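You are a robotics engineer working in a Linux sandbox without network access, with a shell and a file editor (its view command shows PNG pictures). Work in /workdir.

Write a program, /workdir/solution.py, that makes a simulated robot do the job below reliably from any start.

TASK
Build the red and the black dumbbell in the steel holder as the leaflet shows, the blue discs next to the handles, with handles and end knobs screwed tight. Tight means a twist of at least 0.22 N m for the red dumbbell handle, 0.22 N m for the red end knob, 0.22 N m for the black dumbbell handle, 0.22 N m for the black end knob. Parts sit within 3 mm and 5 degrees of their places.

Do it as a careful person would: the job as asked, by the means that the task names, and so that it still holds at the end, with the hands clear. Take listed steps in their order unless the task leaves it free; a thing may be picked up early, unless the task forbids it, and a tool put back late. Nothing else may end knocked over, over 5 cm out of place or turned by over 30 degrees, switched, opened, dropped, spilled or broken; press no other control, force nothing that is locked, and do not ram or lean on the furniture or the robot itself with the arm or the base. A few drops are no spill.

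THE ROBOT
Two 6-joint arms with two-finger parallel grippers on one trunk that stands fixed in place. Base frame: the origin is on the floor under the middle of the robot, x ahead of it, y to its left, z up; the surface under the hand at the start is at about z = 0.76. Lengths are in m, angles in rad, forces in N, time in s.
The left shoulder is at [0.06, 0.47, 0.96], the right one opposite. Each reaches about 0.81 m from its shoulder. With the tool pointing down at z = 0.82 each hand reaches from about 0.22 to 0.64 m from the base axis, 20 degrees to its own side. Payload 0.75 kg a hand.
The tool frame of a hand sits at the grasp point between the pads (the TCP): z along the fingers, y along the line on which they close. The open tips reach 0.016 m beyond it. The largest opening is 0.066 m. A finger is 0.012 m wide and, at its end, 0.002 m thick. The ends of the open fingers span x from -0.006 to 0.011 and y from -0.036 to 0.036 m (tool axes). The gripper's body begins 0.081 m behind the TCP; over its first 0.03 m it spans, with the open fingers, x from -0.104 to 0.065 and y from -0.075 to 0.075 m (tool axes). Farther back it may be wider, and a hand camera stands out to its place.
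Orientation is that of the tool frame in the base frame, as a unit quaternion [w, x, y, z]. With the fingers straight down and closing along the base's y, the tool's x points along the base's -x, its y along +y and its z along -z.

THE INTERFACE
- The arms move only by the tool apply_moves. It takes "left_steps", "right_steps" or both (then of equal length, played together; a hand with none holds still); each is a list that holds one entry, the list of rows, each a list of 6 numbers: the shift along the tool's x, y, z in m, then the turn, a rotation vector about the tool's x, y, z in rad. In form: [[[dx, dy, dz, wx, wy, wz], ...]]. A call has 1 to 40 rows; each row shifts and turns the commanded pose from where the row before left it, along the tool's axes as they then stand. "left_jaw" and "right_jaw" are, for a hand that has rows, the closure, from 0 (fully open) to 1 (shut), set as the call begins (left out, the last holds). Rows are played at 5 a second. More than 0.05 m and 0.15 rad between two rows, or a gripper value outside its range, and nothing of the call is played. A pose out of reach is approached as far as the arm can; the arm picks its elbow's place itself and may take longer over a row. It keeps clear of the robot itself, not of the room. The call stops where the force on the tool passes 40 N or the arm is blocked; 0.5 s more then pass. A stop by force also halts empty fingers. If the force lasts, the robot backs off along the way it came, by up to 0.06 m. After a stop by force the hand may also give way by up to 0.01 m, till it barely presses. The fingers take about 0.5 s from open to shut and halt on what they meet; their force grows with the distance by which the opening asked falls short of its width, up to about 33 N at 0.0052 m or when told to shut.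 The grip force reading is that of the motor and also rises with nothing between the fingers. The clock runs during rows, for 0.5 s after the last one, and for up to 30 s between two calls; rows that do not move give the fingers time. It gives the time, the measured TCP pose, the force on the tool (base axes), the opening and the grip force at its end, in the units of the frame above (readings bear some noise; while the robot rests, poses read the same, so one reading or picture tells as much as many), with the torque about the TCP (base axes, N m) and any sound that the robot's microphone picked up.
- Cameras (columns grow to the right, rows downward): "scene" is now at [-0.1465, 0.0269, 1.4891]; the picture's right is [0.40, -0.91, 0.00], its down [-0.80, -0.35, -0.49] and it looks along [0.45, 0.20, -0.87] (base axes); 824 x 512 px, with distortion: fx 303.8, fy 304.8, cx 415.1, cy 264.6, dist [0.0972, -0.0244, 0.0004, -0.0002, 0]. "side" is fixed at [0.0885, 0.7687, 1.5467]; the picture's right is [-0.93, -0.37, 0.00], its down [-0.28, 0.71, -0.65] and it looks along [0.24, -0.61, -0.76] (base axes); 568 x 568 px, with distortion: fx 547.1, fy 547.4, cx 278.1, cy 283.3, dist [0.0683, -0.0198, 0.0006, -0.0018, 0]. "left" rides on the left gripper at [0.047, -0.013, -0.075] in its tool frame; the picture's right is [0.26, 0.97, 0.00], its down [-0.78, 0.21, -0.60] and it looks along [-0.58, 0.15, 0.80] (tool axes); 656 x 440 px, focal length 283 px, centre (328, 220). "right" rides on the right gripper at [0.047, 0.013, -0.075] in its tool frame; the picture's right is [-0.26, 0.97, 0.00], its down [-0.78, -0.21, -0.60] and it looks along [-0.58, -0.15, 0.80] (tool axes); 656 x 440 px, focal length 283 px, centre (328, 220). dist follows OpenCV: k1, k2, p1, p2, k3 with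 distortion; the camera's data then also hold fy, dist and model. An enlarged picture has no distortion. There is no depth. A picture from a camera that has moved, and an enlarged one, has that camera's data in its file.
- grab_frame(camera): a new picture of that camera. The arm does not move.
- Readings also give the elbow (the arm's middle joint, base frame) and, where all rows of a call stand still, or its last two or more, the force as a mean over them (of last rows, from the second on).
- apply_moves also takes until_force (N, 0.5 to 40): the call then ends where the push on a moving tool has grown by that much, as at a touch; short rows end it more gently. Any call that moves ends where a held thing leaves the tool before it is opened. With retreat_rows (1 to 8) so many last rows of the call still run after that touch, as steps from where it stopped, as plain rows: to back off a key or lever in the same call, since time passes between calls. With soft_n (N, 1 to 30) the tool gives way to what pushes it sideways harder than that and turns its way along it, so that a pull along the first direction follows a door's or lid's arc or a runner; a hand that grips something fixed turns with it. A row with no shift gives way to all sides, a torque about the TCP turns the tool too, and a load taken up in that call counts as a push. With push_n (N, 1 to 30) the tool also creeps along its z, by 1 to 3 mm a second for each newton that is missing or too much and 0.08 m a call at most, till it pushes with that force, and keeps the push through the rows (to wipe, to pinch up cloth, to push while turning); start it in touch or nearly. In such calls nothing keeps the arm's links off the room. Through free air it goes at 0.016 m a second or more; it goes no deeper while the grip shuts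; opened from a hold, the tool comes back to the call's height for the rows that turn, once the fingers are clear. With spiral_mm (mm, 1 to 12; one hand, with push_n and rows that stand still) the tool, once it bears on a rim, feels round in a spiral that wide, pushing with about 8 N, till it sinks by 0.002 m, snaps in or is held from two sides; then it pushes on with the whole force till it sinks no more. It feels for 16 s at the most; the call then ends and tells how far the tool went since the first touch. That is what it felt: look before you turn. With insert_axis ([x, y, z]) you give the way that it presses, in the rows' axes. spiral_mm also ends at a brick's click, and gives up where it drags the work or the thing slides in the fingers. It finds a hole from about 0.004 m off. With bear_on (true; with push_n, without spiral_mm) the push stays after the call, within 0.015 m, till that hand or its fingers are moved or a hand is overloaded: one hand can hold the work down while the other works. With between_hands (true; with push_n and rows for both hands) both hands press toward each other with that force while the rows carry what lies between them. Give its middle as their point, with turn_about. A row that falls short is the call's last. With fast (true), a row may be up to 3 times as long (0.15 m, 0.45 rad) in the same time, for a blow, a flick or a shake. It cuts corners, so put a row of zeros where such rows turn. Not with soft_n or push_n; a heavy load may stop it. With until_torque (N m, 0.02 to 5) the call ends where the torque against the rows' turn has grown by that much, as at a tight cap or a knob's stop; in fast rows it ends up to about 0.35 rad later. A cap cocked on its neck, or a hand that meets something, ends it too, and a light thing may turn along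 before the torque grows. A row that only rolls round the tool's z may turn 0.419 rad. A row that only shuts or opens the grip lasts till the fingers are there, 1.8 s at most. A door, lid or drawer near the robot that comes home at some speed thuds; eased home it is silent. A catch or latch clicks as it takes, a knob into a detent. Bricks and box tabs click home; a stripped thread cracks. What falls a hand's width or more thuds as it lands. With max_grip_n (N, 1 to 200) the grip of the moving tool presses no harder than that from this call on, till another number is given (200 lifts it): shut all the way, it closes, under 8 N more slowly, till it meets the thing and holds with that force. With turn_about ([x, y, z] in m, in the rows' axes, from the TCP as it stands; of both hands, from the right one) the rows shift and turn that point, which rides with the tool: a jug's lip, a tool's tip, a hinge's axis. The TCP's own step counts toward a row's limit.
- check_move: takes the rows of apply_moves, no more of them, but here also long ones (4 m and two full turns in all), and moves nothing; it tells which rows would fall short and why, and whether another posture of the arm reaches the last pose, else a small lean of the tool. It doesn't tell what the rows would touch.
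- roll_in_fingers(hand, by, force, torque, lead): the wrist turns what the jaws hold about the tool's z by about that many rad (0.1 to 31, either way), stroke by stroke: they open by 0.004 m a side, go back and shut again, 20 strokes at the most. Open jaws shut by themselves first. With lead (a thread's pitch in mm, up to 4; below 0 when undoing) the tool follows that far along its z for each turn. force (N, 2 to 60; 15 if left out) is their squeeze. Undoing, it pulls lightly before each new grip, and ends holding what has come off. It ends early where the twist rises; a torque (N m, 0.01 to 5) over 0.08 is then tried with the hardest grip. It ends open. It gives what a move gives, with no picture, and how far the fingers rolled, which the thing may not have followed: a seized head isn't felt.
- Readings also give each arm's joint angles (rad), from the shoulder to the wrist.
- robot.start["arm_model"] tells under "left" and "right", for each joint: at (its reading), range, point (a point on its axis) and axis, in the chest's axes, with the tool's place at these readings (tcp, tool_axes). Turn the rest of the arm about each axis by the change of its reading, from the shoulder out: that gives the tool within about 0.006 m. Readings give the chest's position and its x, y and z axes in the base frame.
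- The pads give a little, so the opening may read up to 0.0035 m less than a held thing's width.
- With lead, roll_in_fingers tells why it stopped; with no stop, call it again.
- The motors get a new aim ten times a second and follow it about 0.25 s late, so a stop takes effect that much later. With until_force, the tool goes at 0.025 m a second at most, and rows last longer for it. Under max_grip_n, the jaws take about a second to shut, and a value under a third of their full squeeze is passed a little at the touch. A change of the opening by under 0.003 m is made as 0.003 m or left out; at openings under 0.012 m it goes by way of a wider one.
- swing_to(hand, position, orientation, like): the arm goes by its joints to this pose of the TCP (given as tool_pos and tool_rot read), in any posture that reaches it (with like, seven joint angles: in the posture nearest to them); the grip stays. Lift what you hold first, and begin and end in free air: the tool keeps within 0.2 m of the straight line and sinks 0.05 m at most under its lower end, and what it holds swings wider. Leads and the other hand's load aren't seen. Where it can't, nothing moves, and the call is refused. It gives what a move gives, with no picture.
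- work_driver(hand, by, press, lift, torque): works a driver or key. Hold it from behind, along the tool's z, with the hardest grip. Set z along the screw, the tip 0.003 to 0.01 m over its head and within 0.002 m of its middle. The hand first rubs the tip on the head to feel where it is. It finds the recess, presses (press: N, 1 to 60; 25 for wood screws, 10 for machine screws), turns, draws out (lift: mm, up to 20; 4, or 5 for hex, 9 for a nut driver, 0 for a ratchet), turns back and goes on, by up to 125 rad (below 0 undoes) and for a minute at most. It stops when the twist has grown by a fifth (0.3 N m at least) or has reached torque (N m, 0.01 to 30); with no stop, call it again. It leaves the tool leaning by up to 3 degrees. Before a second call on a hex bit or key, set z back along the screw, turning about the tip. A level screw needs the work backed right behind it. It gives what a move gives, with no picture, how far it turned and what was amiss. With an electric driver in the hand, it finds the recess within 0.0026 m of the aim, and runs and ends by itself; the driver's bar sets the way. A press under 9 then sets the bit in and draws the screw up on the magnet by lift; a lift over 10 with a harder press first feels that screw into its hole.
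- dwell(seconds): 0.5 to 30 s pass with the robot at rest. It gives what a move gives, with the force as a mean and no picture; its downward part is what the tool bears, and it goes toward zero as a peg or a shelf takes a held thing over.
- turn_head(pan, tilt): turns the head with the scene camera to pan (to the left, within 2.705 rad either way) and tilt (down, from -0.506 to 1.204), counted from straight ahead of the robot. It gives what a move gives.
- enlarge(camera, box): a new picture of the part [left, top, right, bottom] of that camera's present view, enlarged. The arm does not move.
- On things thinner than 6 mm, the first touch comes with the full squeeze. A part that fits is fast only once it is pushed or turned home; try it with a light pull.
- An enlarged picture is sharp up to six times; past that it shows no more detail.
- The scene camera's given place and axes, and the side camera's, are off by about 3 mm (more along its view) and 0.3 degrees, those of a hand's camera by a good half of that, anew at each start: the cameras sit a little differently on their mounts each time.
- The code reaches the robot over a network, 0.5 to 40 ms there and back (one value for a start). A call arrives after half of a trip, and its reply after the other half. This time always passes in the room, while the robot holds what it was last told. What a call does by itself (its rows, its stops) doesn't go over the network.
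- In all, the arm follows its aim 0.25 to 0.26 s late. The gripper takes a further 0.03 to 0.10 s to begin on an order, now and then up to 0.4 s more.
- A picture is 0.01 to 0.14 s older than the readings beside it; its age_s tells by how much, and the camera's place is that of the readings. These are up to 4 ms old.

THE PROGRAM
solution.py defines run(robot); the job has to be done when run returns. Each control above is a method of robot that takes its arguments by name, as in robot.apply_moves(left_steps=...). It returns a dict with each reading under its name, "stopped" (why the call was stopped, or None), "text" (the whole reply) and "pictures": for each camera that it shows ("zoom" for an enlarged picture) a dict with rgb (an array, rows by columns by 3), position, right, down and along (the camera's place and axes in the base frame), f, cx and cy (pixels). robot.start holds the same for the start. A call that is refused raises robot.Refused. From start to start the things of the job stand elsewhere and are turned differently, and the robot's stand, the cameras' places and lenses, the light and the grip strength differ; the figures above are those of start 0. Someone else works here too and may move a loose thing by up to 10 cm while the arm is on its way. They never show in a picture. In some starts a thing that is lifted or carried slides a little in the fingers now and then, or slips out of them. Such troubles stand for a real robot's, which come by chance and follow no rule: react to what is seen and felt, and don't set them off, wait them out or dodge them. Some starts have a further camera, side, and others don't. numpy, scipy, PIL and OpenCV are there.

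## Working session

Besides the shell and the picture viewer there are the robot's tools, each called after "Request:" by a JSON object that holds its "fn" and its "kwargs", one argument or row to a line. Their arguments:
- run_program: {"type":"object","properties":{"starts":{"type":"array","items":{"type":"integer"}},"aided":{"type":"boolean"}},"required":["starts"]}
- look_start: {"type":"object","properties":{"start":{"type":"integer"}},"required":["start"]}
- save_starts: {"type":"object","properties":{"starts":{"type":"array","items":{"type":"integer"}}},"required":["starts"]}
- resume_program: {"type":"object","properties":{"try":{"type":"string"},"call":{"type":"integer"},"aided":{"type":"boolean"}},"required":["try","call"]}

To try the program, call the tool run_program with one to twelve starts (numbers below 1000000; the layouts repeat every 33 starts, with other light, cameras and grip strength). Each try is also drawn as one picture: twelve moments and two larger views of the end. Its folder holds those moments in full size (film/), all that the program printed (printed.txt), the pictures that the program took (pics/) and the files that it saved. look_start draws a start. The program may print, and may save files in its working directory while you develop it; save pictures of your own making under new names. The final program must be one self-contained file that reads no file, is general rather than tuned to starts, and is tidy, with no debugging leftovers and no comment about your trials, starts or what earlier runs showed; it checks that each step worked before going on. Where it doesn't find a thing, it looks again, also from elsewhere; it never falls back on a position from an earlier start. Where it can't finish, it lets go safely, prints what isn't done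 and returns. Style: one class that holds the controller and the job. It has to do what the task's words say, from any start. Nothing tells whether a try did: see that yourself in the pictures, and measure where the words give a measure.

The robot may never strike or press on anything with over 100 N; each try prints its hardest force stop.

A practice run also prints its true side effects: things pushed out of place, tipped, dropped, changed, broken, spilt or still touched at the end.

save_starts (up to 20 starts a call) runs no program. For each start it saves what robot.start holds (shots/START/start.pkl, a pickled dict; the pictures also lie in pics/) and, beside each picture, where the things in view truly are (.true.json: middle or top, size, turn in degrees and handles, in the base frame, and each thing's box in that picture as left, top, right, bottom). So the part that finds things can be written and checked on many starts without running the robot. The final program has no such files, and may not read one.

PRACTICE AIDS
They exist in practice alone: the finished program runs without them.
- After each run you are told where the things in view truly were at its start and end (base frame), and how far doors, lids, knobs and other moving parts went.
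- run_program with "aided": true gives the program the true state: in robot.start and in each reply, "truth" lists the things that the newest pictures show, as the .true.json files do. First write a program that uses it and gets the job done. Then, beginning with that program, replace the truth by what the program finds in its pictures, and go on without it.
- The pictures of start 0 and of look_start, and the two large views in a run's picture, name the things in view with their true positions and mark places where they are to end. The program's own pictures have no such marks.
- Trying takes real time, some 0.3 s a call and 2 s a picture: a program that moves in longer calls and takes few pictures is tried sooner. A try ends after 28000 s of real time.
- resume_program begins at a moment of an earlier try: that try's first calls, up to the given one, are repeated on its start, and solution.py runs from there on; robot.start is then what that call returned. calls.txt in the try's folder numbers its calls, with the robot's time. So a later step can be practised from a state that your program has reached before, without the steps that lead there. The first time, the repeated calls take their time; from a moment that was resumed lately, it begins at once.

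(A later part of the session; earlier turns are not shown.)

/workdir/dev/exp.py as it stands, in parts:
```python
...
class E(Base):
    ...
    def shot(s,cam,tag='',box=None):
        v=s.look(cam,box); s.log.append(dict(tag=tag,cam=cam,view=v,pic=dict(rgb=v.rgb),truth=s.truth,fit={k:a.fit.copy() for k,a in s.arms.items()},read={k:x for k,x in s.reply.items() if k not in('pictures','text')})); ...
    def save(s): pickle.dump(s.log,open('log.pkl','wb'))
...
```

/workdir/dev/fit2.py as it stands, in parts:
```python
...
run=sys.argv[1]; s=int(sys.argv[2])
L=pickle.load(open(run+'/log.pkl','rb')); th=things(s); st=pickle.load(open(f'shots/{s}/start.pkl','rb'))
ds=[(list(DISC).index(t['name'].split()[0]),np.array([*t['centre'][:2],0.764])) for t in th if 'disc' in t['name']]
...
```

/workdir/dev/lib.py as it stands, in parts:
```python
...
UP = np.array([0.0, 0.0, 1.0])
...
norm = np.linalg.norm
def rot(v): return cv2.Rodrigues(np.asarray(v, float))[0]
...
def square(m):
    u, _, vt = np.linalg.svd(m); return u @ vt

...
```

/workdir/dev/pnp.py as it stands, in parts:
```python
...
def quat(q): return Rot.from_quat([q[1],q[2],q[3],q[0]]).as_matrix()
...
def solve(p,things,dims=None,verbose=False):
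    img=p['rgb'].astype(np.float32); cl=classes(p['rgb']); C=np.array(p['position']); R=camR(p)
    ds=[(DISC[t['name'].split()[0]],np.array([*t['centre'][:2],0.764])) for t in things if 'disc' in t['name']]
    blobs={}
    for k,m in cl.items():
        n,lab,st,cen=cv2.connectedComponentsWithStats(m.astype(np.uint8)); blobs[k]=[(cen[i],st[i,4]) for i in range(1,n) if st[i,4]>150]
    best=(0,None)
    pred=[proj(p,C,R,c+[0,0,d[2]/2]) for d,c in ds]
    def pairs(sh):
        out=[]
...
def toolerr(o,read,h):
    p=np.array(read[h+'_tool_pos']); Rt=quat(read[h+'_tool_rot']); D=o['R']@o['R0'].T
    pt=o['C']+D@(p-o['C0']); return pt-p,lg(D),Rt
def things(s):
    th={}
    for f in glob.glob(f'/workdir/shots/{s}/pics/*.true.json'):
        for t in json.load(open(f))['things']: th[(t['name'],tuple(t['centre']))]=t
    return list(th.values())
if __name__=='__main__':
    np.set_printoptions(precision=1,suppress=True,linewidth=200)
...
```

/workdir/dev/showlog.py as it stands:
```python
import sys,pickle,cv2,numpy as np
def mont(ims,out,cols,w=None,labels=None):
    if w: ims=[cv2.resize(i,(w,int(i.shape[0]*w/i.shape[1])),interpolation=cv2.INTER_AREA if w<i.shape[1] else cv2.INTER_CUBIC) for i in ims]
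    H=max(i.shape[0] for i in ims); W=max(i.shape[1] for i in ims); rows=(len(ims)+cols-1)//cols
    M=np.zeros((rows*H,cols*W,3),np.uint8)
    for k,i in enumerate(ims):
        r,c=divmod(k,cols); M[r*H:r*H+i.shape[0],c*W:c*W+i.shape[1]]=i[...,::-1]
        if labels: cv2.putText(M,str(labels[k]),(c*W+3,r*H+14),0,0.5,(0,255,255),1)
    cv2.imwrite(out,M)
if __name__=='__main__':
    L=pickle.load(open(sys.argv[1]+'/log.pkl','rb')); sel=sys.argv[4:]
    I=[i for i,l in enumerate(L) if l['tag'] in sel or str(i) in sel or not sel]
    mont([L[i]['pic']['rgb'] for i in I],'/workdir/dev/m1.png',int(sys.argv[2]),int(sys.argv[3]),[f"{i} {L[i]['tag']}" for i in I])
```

View /workdir/dev/m1.png

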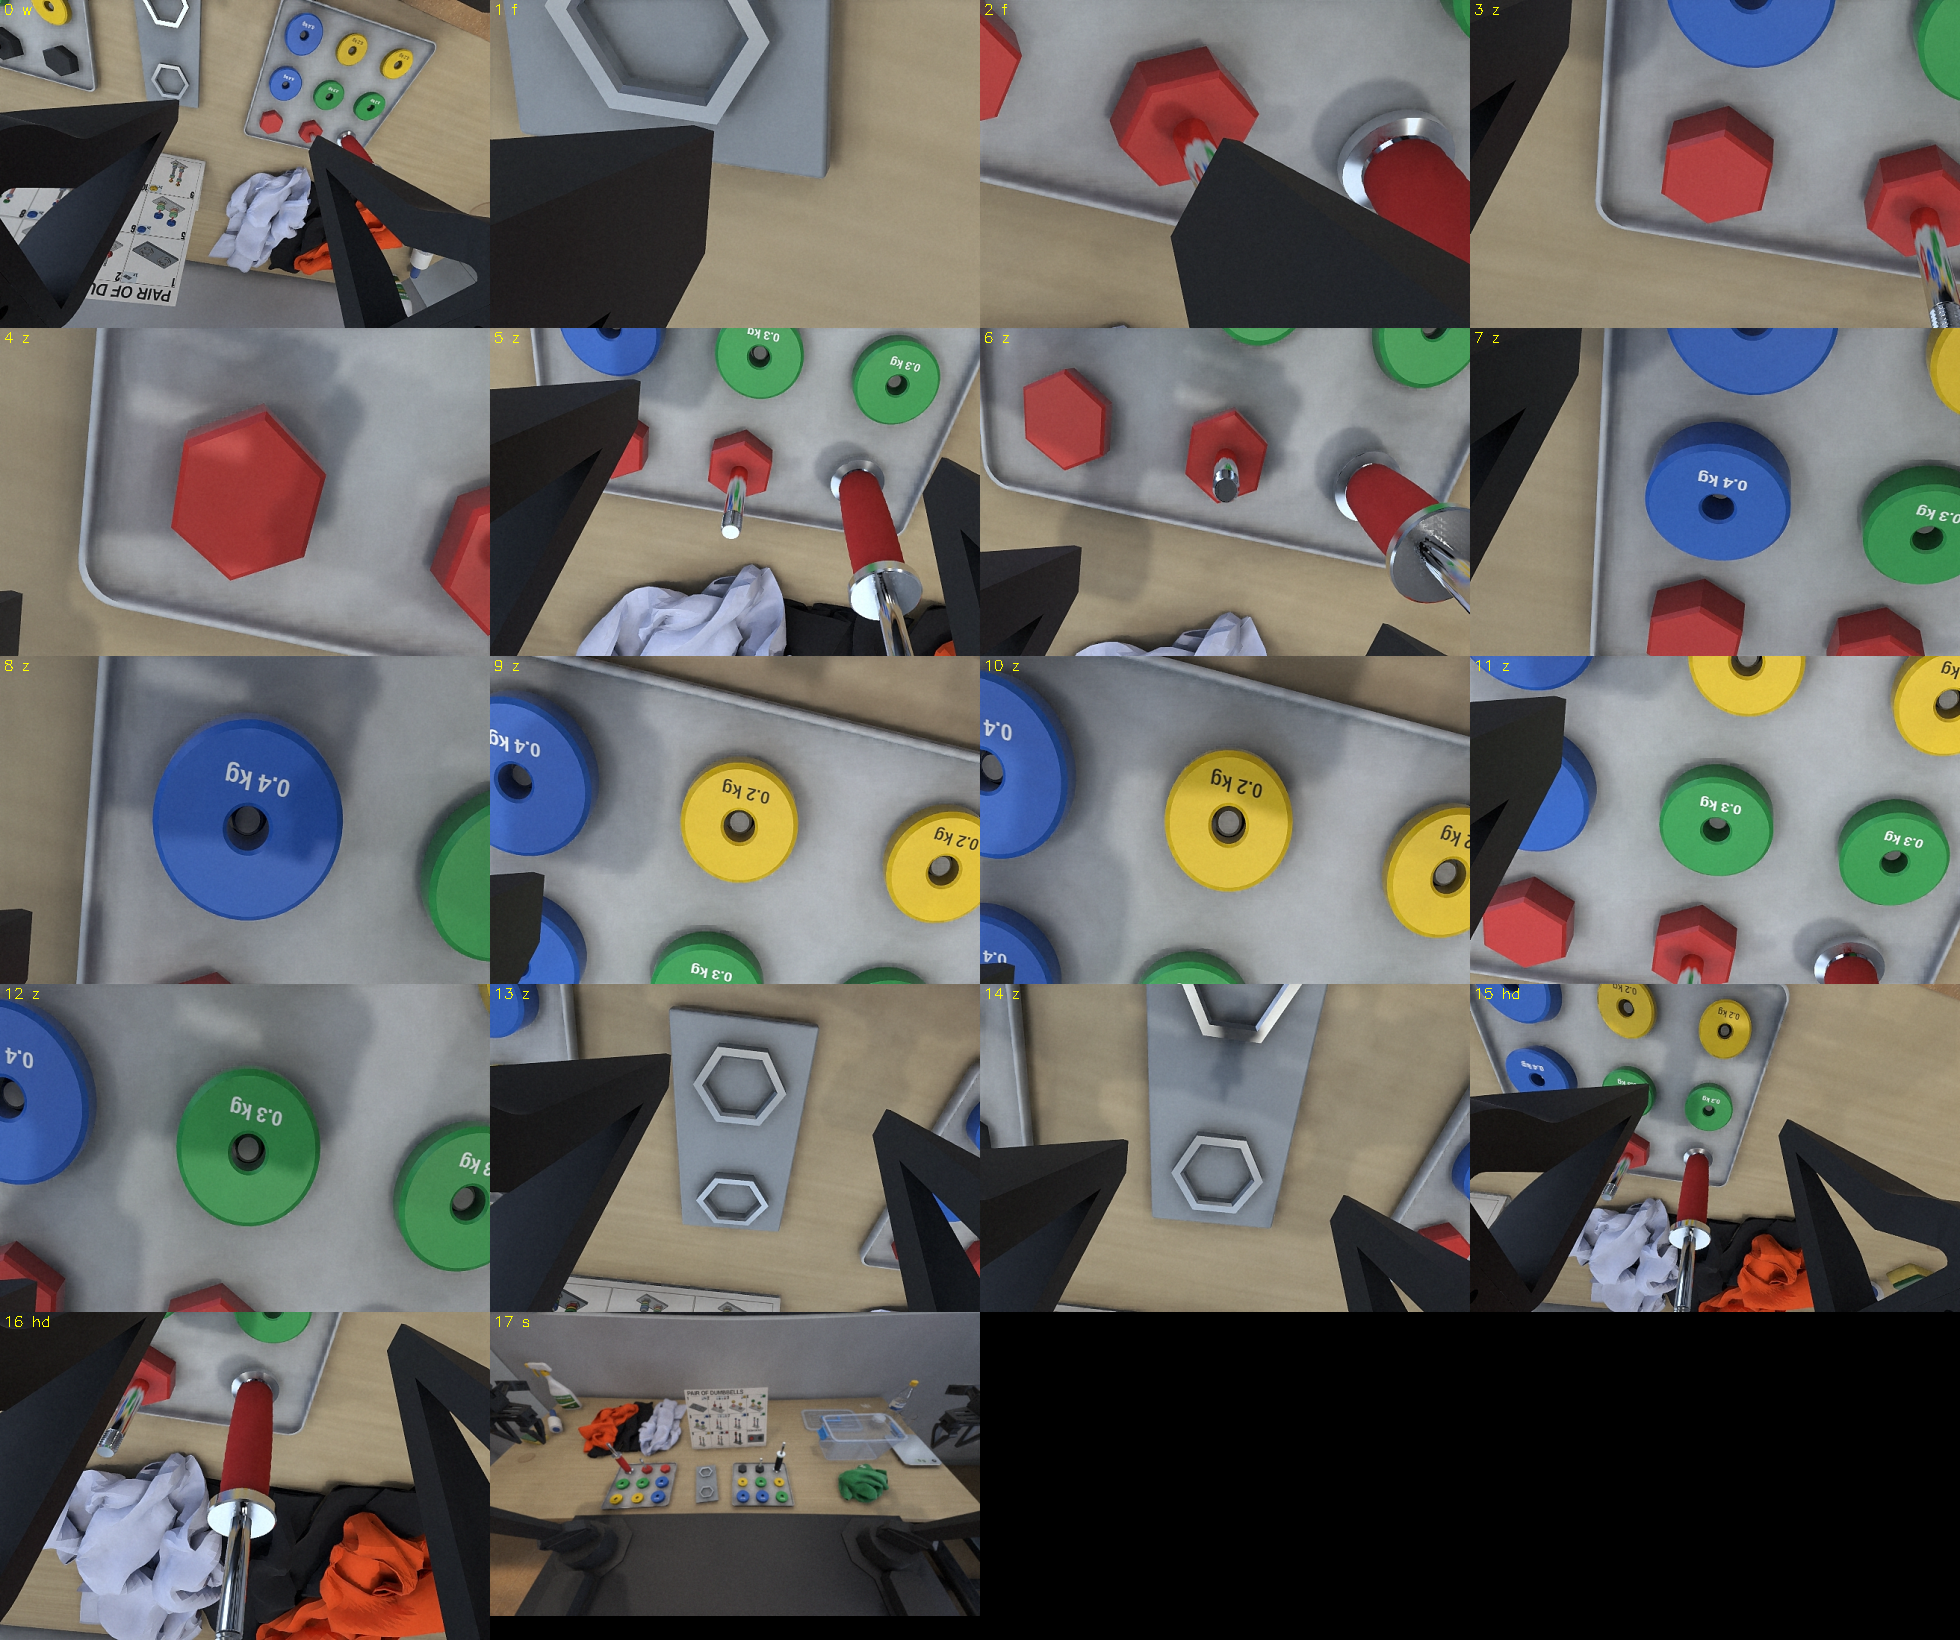

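```bash
cd /workdir; cat > dev/vis.py <<'EOF'
from lib import *
def lathe(profile, sides=48):
    a=(np.arange(sides)+0.5)*2*np.pi/sides
    return np.vstack([np.c_[r*np.cos(a), r*np.sin(a), np.full(sides,z)] for r,z in profile])
def puck(r,h,c,sides=48):
    k=1/np.cos(np.pi/6) if sides==6 else 1
    return lathe([(k*(r-c),0),(k*r,c),(k*r,h-c),(k*(r-c),h)],sides)
def project(v,X):
    d=(X-v.pos)@v.axes; return np.array([v.cx,v.cy])+v.f*d[...,:2]/np.maximum(d[...,2:],1e-3)
def ray(v,u): 
    u=np.asarray(u,float); return np.r_[(u-[v.cx,v.cy])/v.f,1]@v.axes.T
def mask(v,colour):
    if not hasattr(v,'masks'):
        hsv=cv2.cvtColor(cv2.GaussianBlur(v.rgb,(0,0),0.7),cv2.COLOR_RGB2HSV); h,s,b=[hsv[...,i].astype(int) for i in range(3)]
        v.img=v.rgb.astype(np.float32)
        v.masks=dict(yellow=(h>17)&(h<32)&(s>165)&(b>70),green=(h>50)&(h<85)&(s>90)&(b>35),blue=(h>100)&(h<122)&(s>110)&(b>55),red=((h<6)|(h>170))&(s>130)&(b>40),black=b<70,steel=(s<50))
    return v.masks.get(colour)
def outline(v,pts,pos,frame,count=90):
    uv=project(v,pts@frame.T+pos); i=cv2.convexHull(uv.astype(np.float32),returnPoints=False)[:,0]; j=np.roll(i,-1)
    t=uv[j]-uv[i]; L=norm(t,axis=1)+1e-9; n=np.c_[t[:,1],-t[:,0]]/L[:,None]; n*=np.sign(((uv[i]-uv.mean(0))*n).sum(1))[:,None]
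    end=np.cumsum(L); s=(np.arange(count)+0.5)/count*end[-1]; k=np.searchsorted(end,s); w=((end[k]-s)/L[k])[:,None]
    return pts[i[k]]*w+pts[j[k]]*(1-w), n[k]
def edges(v,uv,n,reach,colour):
    m=mask(v,colour); s=np.arange(-reach-3,reach+3.01,0.5); P=(uv[:,None]+n[:,None]*s[None,:,None]).astype(np.float32)
    pr=cv2.remap(v.img,P[...,0],P[...,1],cv2.INTER_LINEAR)
    ch=pr if colour in (None,'black') else pr-pr.mean(2,keepdims=True)
    g=norm(ch[:,7:-5]-ch[:,5:-7],axis=2); sc=g
    if m is not None:
        m=cv2.remap(m.astype(np.uint8),P[...,0],P[...,1],cv2.INTER_NEAREST); sc=g*(m[:,1:-11]>m[:,11:-1])*(pr[:,12:].max(2)>60)
    k=np.clip(sc.argmax(1),1,g.shape[1]-2); i=np.arange(len(k)); a,b,c=g[i,k-1],g[i,k],g[i,k+1]
    off=s[6:-6][k]+0.5*np.clip(0.5*(a-c)/(a-2*b+c-1e-6),-1,1)
    inside=((P>0)&(P<np.array(v.rgb.shape[1::-1])-1)).all((1,2))
    return uv+n*off[:,None],(sc[i,k]>4)&inside
def draw(v,img,X,col=(255,0,255)):
    for u in project(v,X): 
        if abs(u).max()<5000: cv2.circle(img,tuple((u*16).round().astype(int).tolist()),10,col,-1,cv2.LINE_AA,4)
EOF
cat > dev/dims.py <<'EOF'
import sys,pickle; sys.path.insert(0,'/workdir/dev')
from vis import *
from showlog import mont
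np.set_printoptions(precision=2,suppress=True,linewidth=200)
L=pickle.load(open('runs/016_start0/log.pkl','rb')); V=[l['view'] for l in L]
# fingers
for i in (1,2):
    v=V[i]; g=cv2.cvtColor(v.rgb,cv2.COLOR_RGB2GRAY); print(v.rgb.shape)
    c=max(cv2.findContours((cv2.GaussianBlur(g,(0,0),1)<70).astype(np.uint8),cv2.RETR_EXTERNAL,cv2.CHAIN_APPROX_NONE)[0],key=len)
    for u in cv2.approxPolyDP(c,2,True)[:,0]:
        fit=L[i]['fit']['left']; o=v.mount+fit[12:15]; d=rot(fit[15:18])@v.mount_axes@np.r_[(u-[v.cx,v.cy])/v.f,1]
        y=-0.033 if i==1 else 0.033
        print(u,'on y',(o+d*(y-o[1])/d[1])*1000,'on z',(o+d*(0.016-o[2])/d[2])*1000)
ims=[]
for name,col,r,h,sides,xy,views,yaw in (('blue','blue',.029,.02,48,[.365,.358],[7,8],0),('yellow','yellow',.024,.015,48,[.281,.442],[9,10],0),('green','green',.027,.0175,48,[.361,.446],[11,12],0),('knob','red',.021,.02,6,[.445,.362],[3,4],-87),('end','red',.021,.02,6,[.441,.45],[2,5,6],-87)):
    F=rot(UP*np.radians(yaw)); x=np.r_[r,h,.0015,0,np.tile([*xy,.764],len(views))]; x0=x.copy()
    # per-view offsets; shape parameters enter through the point list, so work with barycentric indices
    for reach in (10,6,3,2):
        obs=[]
        for k,i in enumerate(views):
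            v=V[i]; pos=x[4+3*k:7+3*k]; Fk=rot(UP*x[3])@F; P,n=outline(v,puck(*x[:3],sides),pos,Fk,200); U,ok=edges(v,project(v,P@Fk.T+pos),n,reach,col); obs.append((v,U[ok],n[ok]))
        def res(x):
            out=[]
            for k,(v,U,n) in enumerate(obs):
                uv=project(v,puck(*x[:3],sides)@(rot(UP*x[3])@F).T+x[4+3*k:7+3*k]); out.append((n@uv.T).max(1)-(n*U).sum(1))
            return np.r_[np.concatenate(out),(x[6::3]-.764)/.0007,(x[0]-r)/0.00002]
        s=least_squares(res,x,x_scale=0.001,loss='cauchy',f_scale=0.5); x=s.x
    print(name,x*1000,np.median(abs(s.fun)))
    for k,i in enumerate(views):
        v=V[i]; im=v.rgb.copy(); Fk=rot(UP*x[3])@F; draw(v,im,puck(*x[:3],sides)@Fk.T+x[4+3*k:7+3*k]); 
        if sides==48: draw(v,im,lathe([(.0075,x[1])],24)+x[4+3*k:7+3*k],(0,255,255))
        if name=='end': draw(v,im,lathe([(.006,x[1]),(.005,.089)],16)+x[4+3*k:7+3*k],(0,255,255))
        ims.append(im)
mont([ims[i] for i in (0,1,3,4,6,7,8,9,10)],'dev/m1.png',3,656)
EOF
python3 dev/dims.py
```

```text
(440, 656, 3)
[299 177] on y [  8.59 -33.    14.83] on z [  8.09 -33.25  16.  ]
[269 168] on y [ 11.74 -33.     7.7 ] on z [  8.18 -34.9   16.  ]
[  0 188] on y [ 23.69 -33.   -26.51] on z [  3.15 -49.4   16.  ]
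[  0 439] on y [ 15.14 -33.   -27.04] on z [-13.32 -49.78  16.  ]
[234 439] on y [ -2.26 -33.     4.14] on z [ -9.63 -35.83  16.  ]
[287 338] on y [ -1.51 -33.    15.17] on z [ -1.95 -33.17  16.  ]
(440, 656, 3)
[242 167] on y [ 3.3  33.   26.15] on z [ 7.7  28.38 16.  ]
[245 168] on y [ 3.5  33.   25.65] on z [ 7.69 28.58 16.  ]
[243 174] on y [ 3.1  33.   25.51] on z [ 7.27 28.64 16.  ]
[260 190] on y [ 3.82 33.   22.02] on z [ 6.51 30.14 16.  ]
[270 209] on y [ 3.86 33.   19.43] on z [ 5.43 31.33 16.  ]
[273 205] on y [ 4.23 33.   19.31] on z [ 5.74 31.39 16.  ]
[273 193] on y [ 4.69 33.   20.1 ] on z [ 6.52 31.02 16.  ]
[281 190] on y [ 5.4  33.   19.27] on z [ 6.84 31.41 16.  ]
[286 182] on y [ 6.06 33.   19.15] on z [ 7.44 31.46 16.  ]
[297 186] on y [ 6.69 33.   17.52] on z [ 7.36 32.24 16.  ]
[305 185] on y [ 7.28 33.   16.61] on z [ 7.55 32.69 16.  ]
[317 198] on y [ 7.61 33.   14.39] on z [ 6.9  33.83 16.  ]
[256 315] on y [-1.16 33.   14.28] on z [-2.09 33.89 16.  ]
[280 439] on y [-3.52 33.    4.13] on z [-11.08  39.88  16.  ]
[655 439] on y [ 16.79  33.   -21.55] on z [-4.44 64.96 16.  ]
[655 244] on y [ 22.1  33.  -14.6] on z [ 9.37 56.12 16.  ]
[617 199] on y [ 22.09  33.   -10.7 ] on z [11.64 51.98 16.  ]
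[599 186] on y [21.84 33.   -9.07] on z [12.17 50.39 16.  ]
[573 182] on y [21.   33.   -7.22] on z [12.   48.68 16.  ]
[546 184] on y [19.89 33.   -5.47] on z [11.45 47.13 16.  ]
[545 186] on y [19.79 33.   -5.48] on z [11.31 47.14 16.  ]
[551 185] on y [20.06 33.   -5.86] on z [11.46 47.47 16.  ]
[554 192] on y [19.96 33.   -6.36] on z [11.07 47.91 16.  ]
[532 205] on y [18.67 33.   -5.39] on z [ 9.89 47.07 16.  ]
[529 200] on y [18.7  33.   -4.96] on z [10.16 46.7  16.  ]
[543 188] on y [19.65 33.   -5.43] on z [11.15 47.1  16.  ]
[539 183] on y [19.64 33.   -4.93] on z [11.4  46.67 16.  ]
[536 183] on y [19.52 33.   -4.71] on z [11.35 46.49 16.  ]
[539 189] on y [19.46 33.   -5.19] on z [11.02 46.89 16.  ]
[533 187] on y [19.27 33.   -4.67] on z [11.05 46.46 16.  ]
[531 196] on y [18.91 33.   -4.93] on z [10.45 46.67 16.  ]
[518 210] on y [17.93 33.   -4.61] on z [ 9.35 46.41 16.  ]
[522 218] on y [17.85 33.   -5.25] on z [ 8.9  46.95 16.  ]
[513 240] on y [16.77 33.   -5.58] on z [ 7.32 47.23 16.  ]
[516 256] on y [16.41 33.   -6.5 ] on z [ 6.3  48.03 16.  ]
[533 285] on y [16.26 33.   -8.9 ] on z [ 4.63 50.22 16.  ]
[531 288] on y [16.08 33.   -8.89] on z [ 4.39 50.22 16.  ]
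[348 189] on y [ 9.93 33.   11.48] on z [ 7.98 35.4  16.  ]
[327 184] on y [ 8.78 33.   14.1 ] on z [ 7.96 33.98 16.  ]
[317 197] on y [ 7.65 33.   14.46] on z [ 6.97 33.79 16.  ]
[301 163] on y [ 7.84 33.   18.5 ] on z [ 8.89 31.77 16.  ]
[279 148] on y [ 6.87 33.   22.32] on z [ 9.49 30.01 16.  ]
[268 145] on y [ 6.18 33.   24.02] on z [ 9.5  29.27 16.  ]
[263 148] on y [ 5.69 33.   24.5 ] on z [ 9.24 29.06 16.  ]
[261 145] on y [ 5.65 33.   24.99] on z [ 9.39 28.86 16.  ]
[257 148] on y [ 5.23 33.   25.35] on z [ 9.14 28.71 16.  ]
[257 153] on y [ 5.03 33.   25.  ] on z [ 8.83 28.86 16.  ]
[253 153] on y [ 4.72 33.   25.57] on z [ 8.76 28.62 16.  ]
[255 158] on y [ 4.68 33.   24.93] on z [ 8.48 28.88 16.  ]
[250 161] on y [ 4.17 33.   25.43] on z [ 8.21 28.68 16.  ]
[254 163] on y [ 4.41 33.   24.72] on z [ 8.15 28.97 16.  ]
[253 167] on y [ 4.17 33.   24.58] on z [ 7.88 29.03 16.  ]
[250 168] on y [ 3.89 33.   24.93] on z [ 7.77 28.88 16.  ]
[248 164] on y [ 3.89 33.   25.5 ] on z [ 7.99 28.65 16.  ]
blue [ 29.    19.59   1.51 147.58 365.29 358.18 763.88 365.09 357.75 764.12] 0.1285173686688239
yellow [ 24.    24.57  12.28  17.63 281.03 442.03 764.05 280.97 441.88 763.95] 0.09135974013690884
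green [ 27.    15.88   1.29  41.11 360.85 445.75 764.05 361.25 445.72 763.95] 0.19390673604115705
knob [ 21.    21.86   2.01  -5.87 445.02 361.6  763.97 445.02 361.5  764.03] 0.10590053137931932
end [ 21.    20.37   1.14  -3.53 441.   450.66 764.19 441.04 449.38 763.85 442.92 450.23 757.71] 0.1461791671104038
```

View /workdir/dev/m1.png

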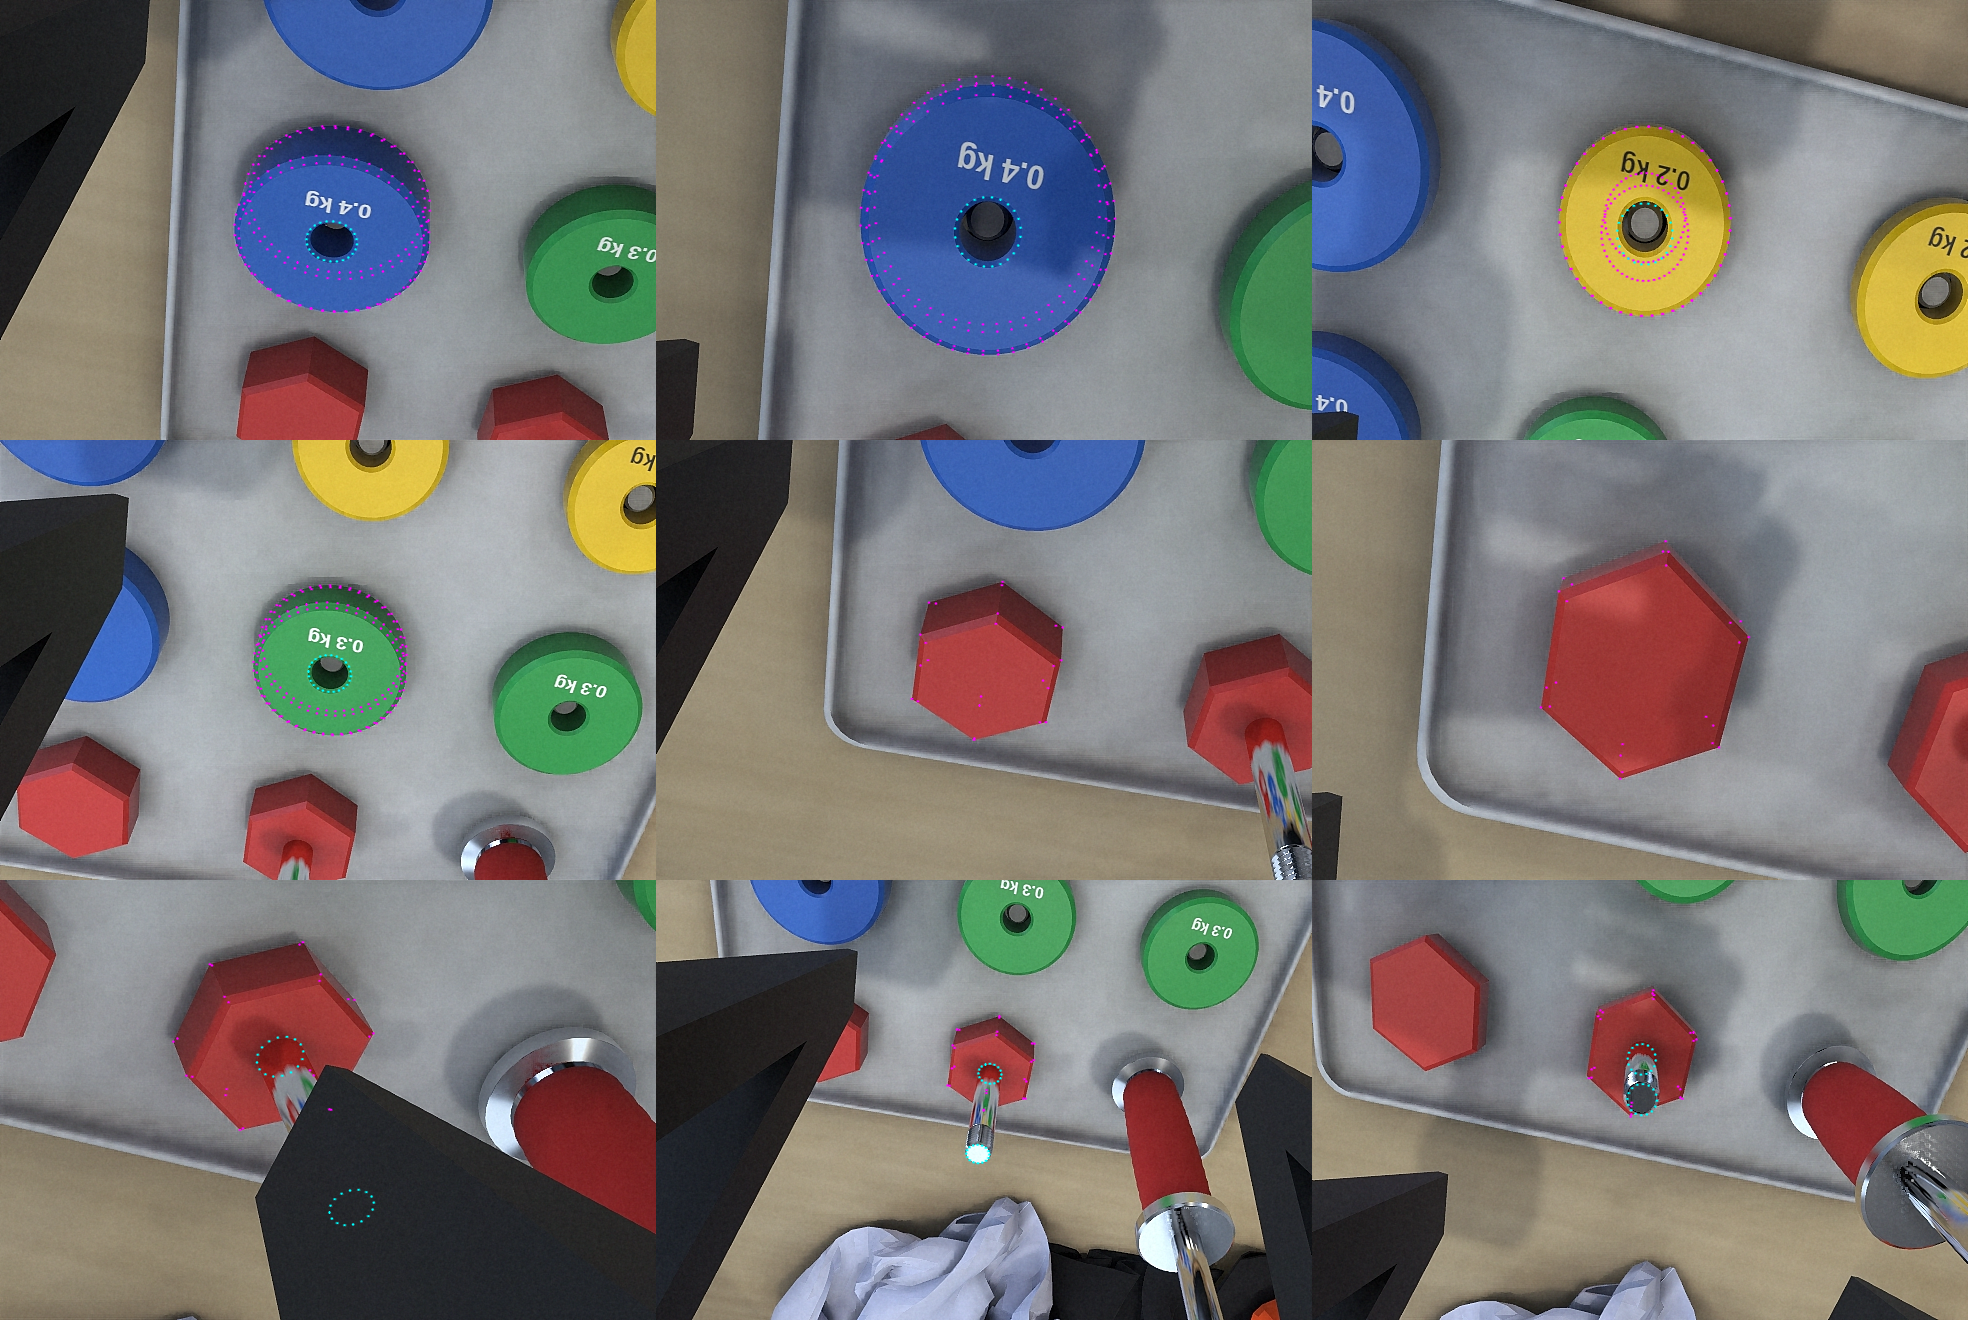

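```bash
cd /workdir
cat > dev/col.py <<'EOF'
import sys,pickle,glob; sys.path.insert(0,'/workdir/dev')
from vis import *
import pnp
np.set_printoptions(precision=2,suppress=True,linewidth=200)
def mkview(p):
    rgb=p['rgb']; cx,cy=p['cx']-.5,p['cy']-.5
    if 'dist' in p:
        K=np.array([[p['f'],0,cx],[0,p['fy'],cy],[0,0,1]]); K2=K.copy(); K2[1,1]=p['f']; rgb=cv2.undistort(rgb,K,np.array(p['dist']),None,K2)
    return Rec(rgb=rgb,f=p['f'],cx=cx,cy=cy,pos=np.array(p['position']),axes=square(np.stack([p['right'],p['down'],p['along']],1)))
if __name__=='__main__':
    S={}; F=[]
    for s in range(33):
        st=pickle.load(open(f'shots/{s}/start.pkl','rb')); v=mkview(st['pictures']['scene']); T=pnp.things(s)
        def px(X):
            u=project(v,np.array(X)).round().astype(int); return np.median(v.rgb[u[:,1],u[:,0]],0)
        hs=lambda c: cv2.cvtColor(np.uint8([[c]]),cv2.COLOR_RGB2HSV)[0,0].astype(int)
        H=[t for t in T if 'holder' in t['name']][0]; R=rot(UP*np.radians(H['yaw']))
        row={}
        row['plate']=px(np.array([[x,y,0] for x in (-.01,0,.01) for y in (-.035,0,.035)])@R.T+[*H['centre'][:2],.77])
        row['table']=px(np.array([[x,y,0] for x in (-.06,0,.06) for y in (-.062,.062)])@R.T+[*H['centre'][:2],.76])
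        D=[t for t in T if 'disc' in t['name']]
        row['tray']=px([[t['centre'][0]-.005,t['centre'][1]+.043,.764] for t in D])
        for k,n in (('yellow','small'),('green','middle'),('blue','large')): row[k]=px(np.vstack([lathe([(.016,.008)],8)+t['centre'] for t in D if n in t['name']]))
        for k in ('red','black'):
            E=[t for t in T if k+' dumbbell end' in t['name']]
            if E: row[k]=px(lathe([(.014,-.0225)],8)+E[0]['centre'])
        for k,c in row.items(): S.setdefault(k,[]).append(np.r_[(hs(c)[0]+20)%180-20,hs(c)[1:],100*(c[0]-c[2])/c.sum()])
        for h in ('left','right'):
            v=mkview(st['pictures'][h]); p=np.array(st[h+'_tool_pos']); m=pnp.quat(st[h+'_tool_rot']); ys=[]
            for sg in (-1,1):
                X=np.array([[x,sg*.033,.016] for x in np.linspace(-.0005,.0065,8)]); uv=project(v,X@m.T+p); t=uv[-1]-uv[0]; n=np.array([t[1],-t[0]])/norm(t); n*=np.sign(n[0])*-sg
                U,ok=edges(v,uv,np.tile(n,(8,1)),12,'black'); 
                if ok.sum()<6: continue
                o=m.T@(v.pos-p); ys.append(np.median([(o+d*(.016-o[2])/d[2])[1] for d in [m.T@ray(v,u) for u in U[ok]]]))
            if len(ys)==2: F.append([ys[1]-ys[0],(ys[0]+ys[1])/2*(1 if h=='left' else -1)])
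    for k,a in S.items(): print(k,*np.percentile(a,[0,10,50,90,100],axis=0).T.round())
    F=np.array(F)*1000; print(len(F),np.median(F,0),F.mean(0),F.std(0)); print(np.sort(F[:,0]))
EOF
python3 dev/col.py
```

```text
plate [ 10.  13.  93. 111. 138.] [ 4.  7. 14. 31. 40.] [116. 126. 146. 184. 205.] [-6. -4. -2.  1.  4.]
table [16. 17. 18. 21. 22.] [ 53.  61.  77.  94. 103.] [108. 129. 150. 184. 218.] [ 7.  9. 11. 15. 17.]
tray [ -4.  14.  30. 105. 126.] [ 2.  4. 12. 33. 46.] [118. 134. 157. 194. 217.] [-4. -1.  1.  5.  7.]
yellow [22. 23. 24. 26. 31.] [110. 159. 185. 198. 205.] [162. 182. 210. 248. 253.] [16. 27. 34. 37. 39.]
green [59. 63. 65. 68. 69.] [119. 128. 143. 149. 155.] [124. 134. 152. 188. 191.] [-8. -7. -5. -3.  1.]
blue [108. 109. 109. 110. 111.] [143. 153. 164. 174. 176.] [135. 151. 175. 217. 232.] [-37. -36. -33. -30. -27.]
red [-3.  1.  1.  3.  4.] [ 70. 129. 154. 172. 176.] [122. 132. 159. 191. 212.] [10. 25. 33. 40. 41.]
black [  0.   2.  75. 120. 150.] [ 4.  5. 13. 28. 37.] [32. 42. 55. 80. 88.] [-4. -3. -0.  3.  6.]
61 [65.41 -0.29] [65.43 -0.13] [1.55 1.07]
[59.98 62.34 62.82 63.06 63.39 63.58 63.77 63.87 63.98 64.33 64.33 64.35 64.35 64.47 64.56 64.62 64.65 64.74 64.77 64.79 64.81 64.85 64.97 64.99 65.09 65.11 65.11 65.22 65.29 65.4  65.41 65.55 65.61
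 65.63 65.66 65.75 65.76 65.78 65.79 65.79 65.9  66.02 66.15 66.18 66.2  66.39 66.46 66.49 66.5  66.69 66.7  66.73 66.74 67.03 67.04 67.39 67.4  68.13 68.31 69.03 69.19]
```

```bash
cd /workdir; cat > dev/hd.py <<'EOF'
import sys,pickle; sys.path.insert(0,'/workdir/dev')
from vis import *
from showlog import mont
L=pickle.load(open('runs/016_start0/log.pkl','rb')); V=[l['view'] for l in L]
# unroll each view onto the plane through the handle's axis that faces the camera
ims=[]
for i in (16,5,2):
    v=V[i]; c=np.array([.437,.538,.764]); d=c-v.pos; d[2]=0; d/=norm(d); e=np.cross(d,UP)
    r,z=np.meshgrid(np.arange(-30,30,.2)/1000,np.arange(200,-20,-.2)/1000); uv=project(v,c+r[...,None]*e+z[...,None]*UP).astype(np.float32)
    im=cv2.remap(v.rgb,uv[...,0],uv[...,1],cv2.INTER_CUBIC)
    for zz in range(0,200,10): cv2.line(im,(0,(200-zz)*5),(12,(200-zz)*5),(255,0,255)); cv2.putText(im,str(zz),(14,(200-zz)*5+4),0,.4,(255,0,255))
    for rr in (-20,-15,-10,10,15,20): im[::6,(rr+30)*5]=(0,255,255)
    ims.append(im)
for i in (2,16):
    v=V[i]; im=v.rgb.copy(); draw(v,im,lathe([(.02,0),(.02,.003),(.015,.007),(.013,.008),(.02,.118),(.02,.124)],36)+[.437,.538,.764],(0,255,255)); ims.append(cv2.resize(im[:,356:] if i==2 else im[20:340,230:430],None,fx=2.2,fy=2.2))
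H=1100; M=np.hstack([np.pad(i,((0,H-i.shape[0]),(0,0),(0,0))) for i in ims]); cv2.imwrite('dev/m1.png',M[...,::-1])
EOF
python3 dev/hd.py
```

```text
(no output)
```

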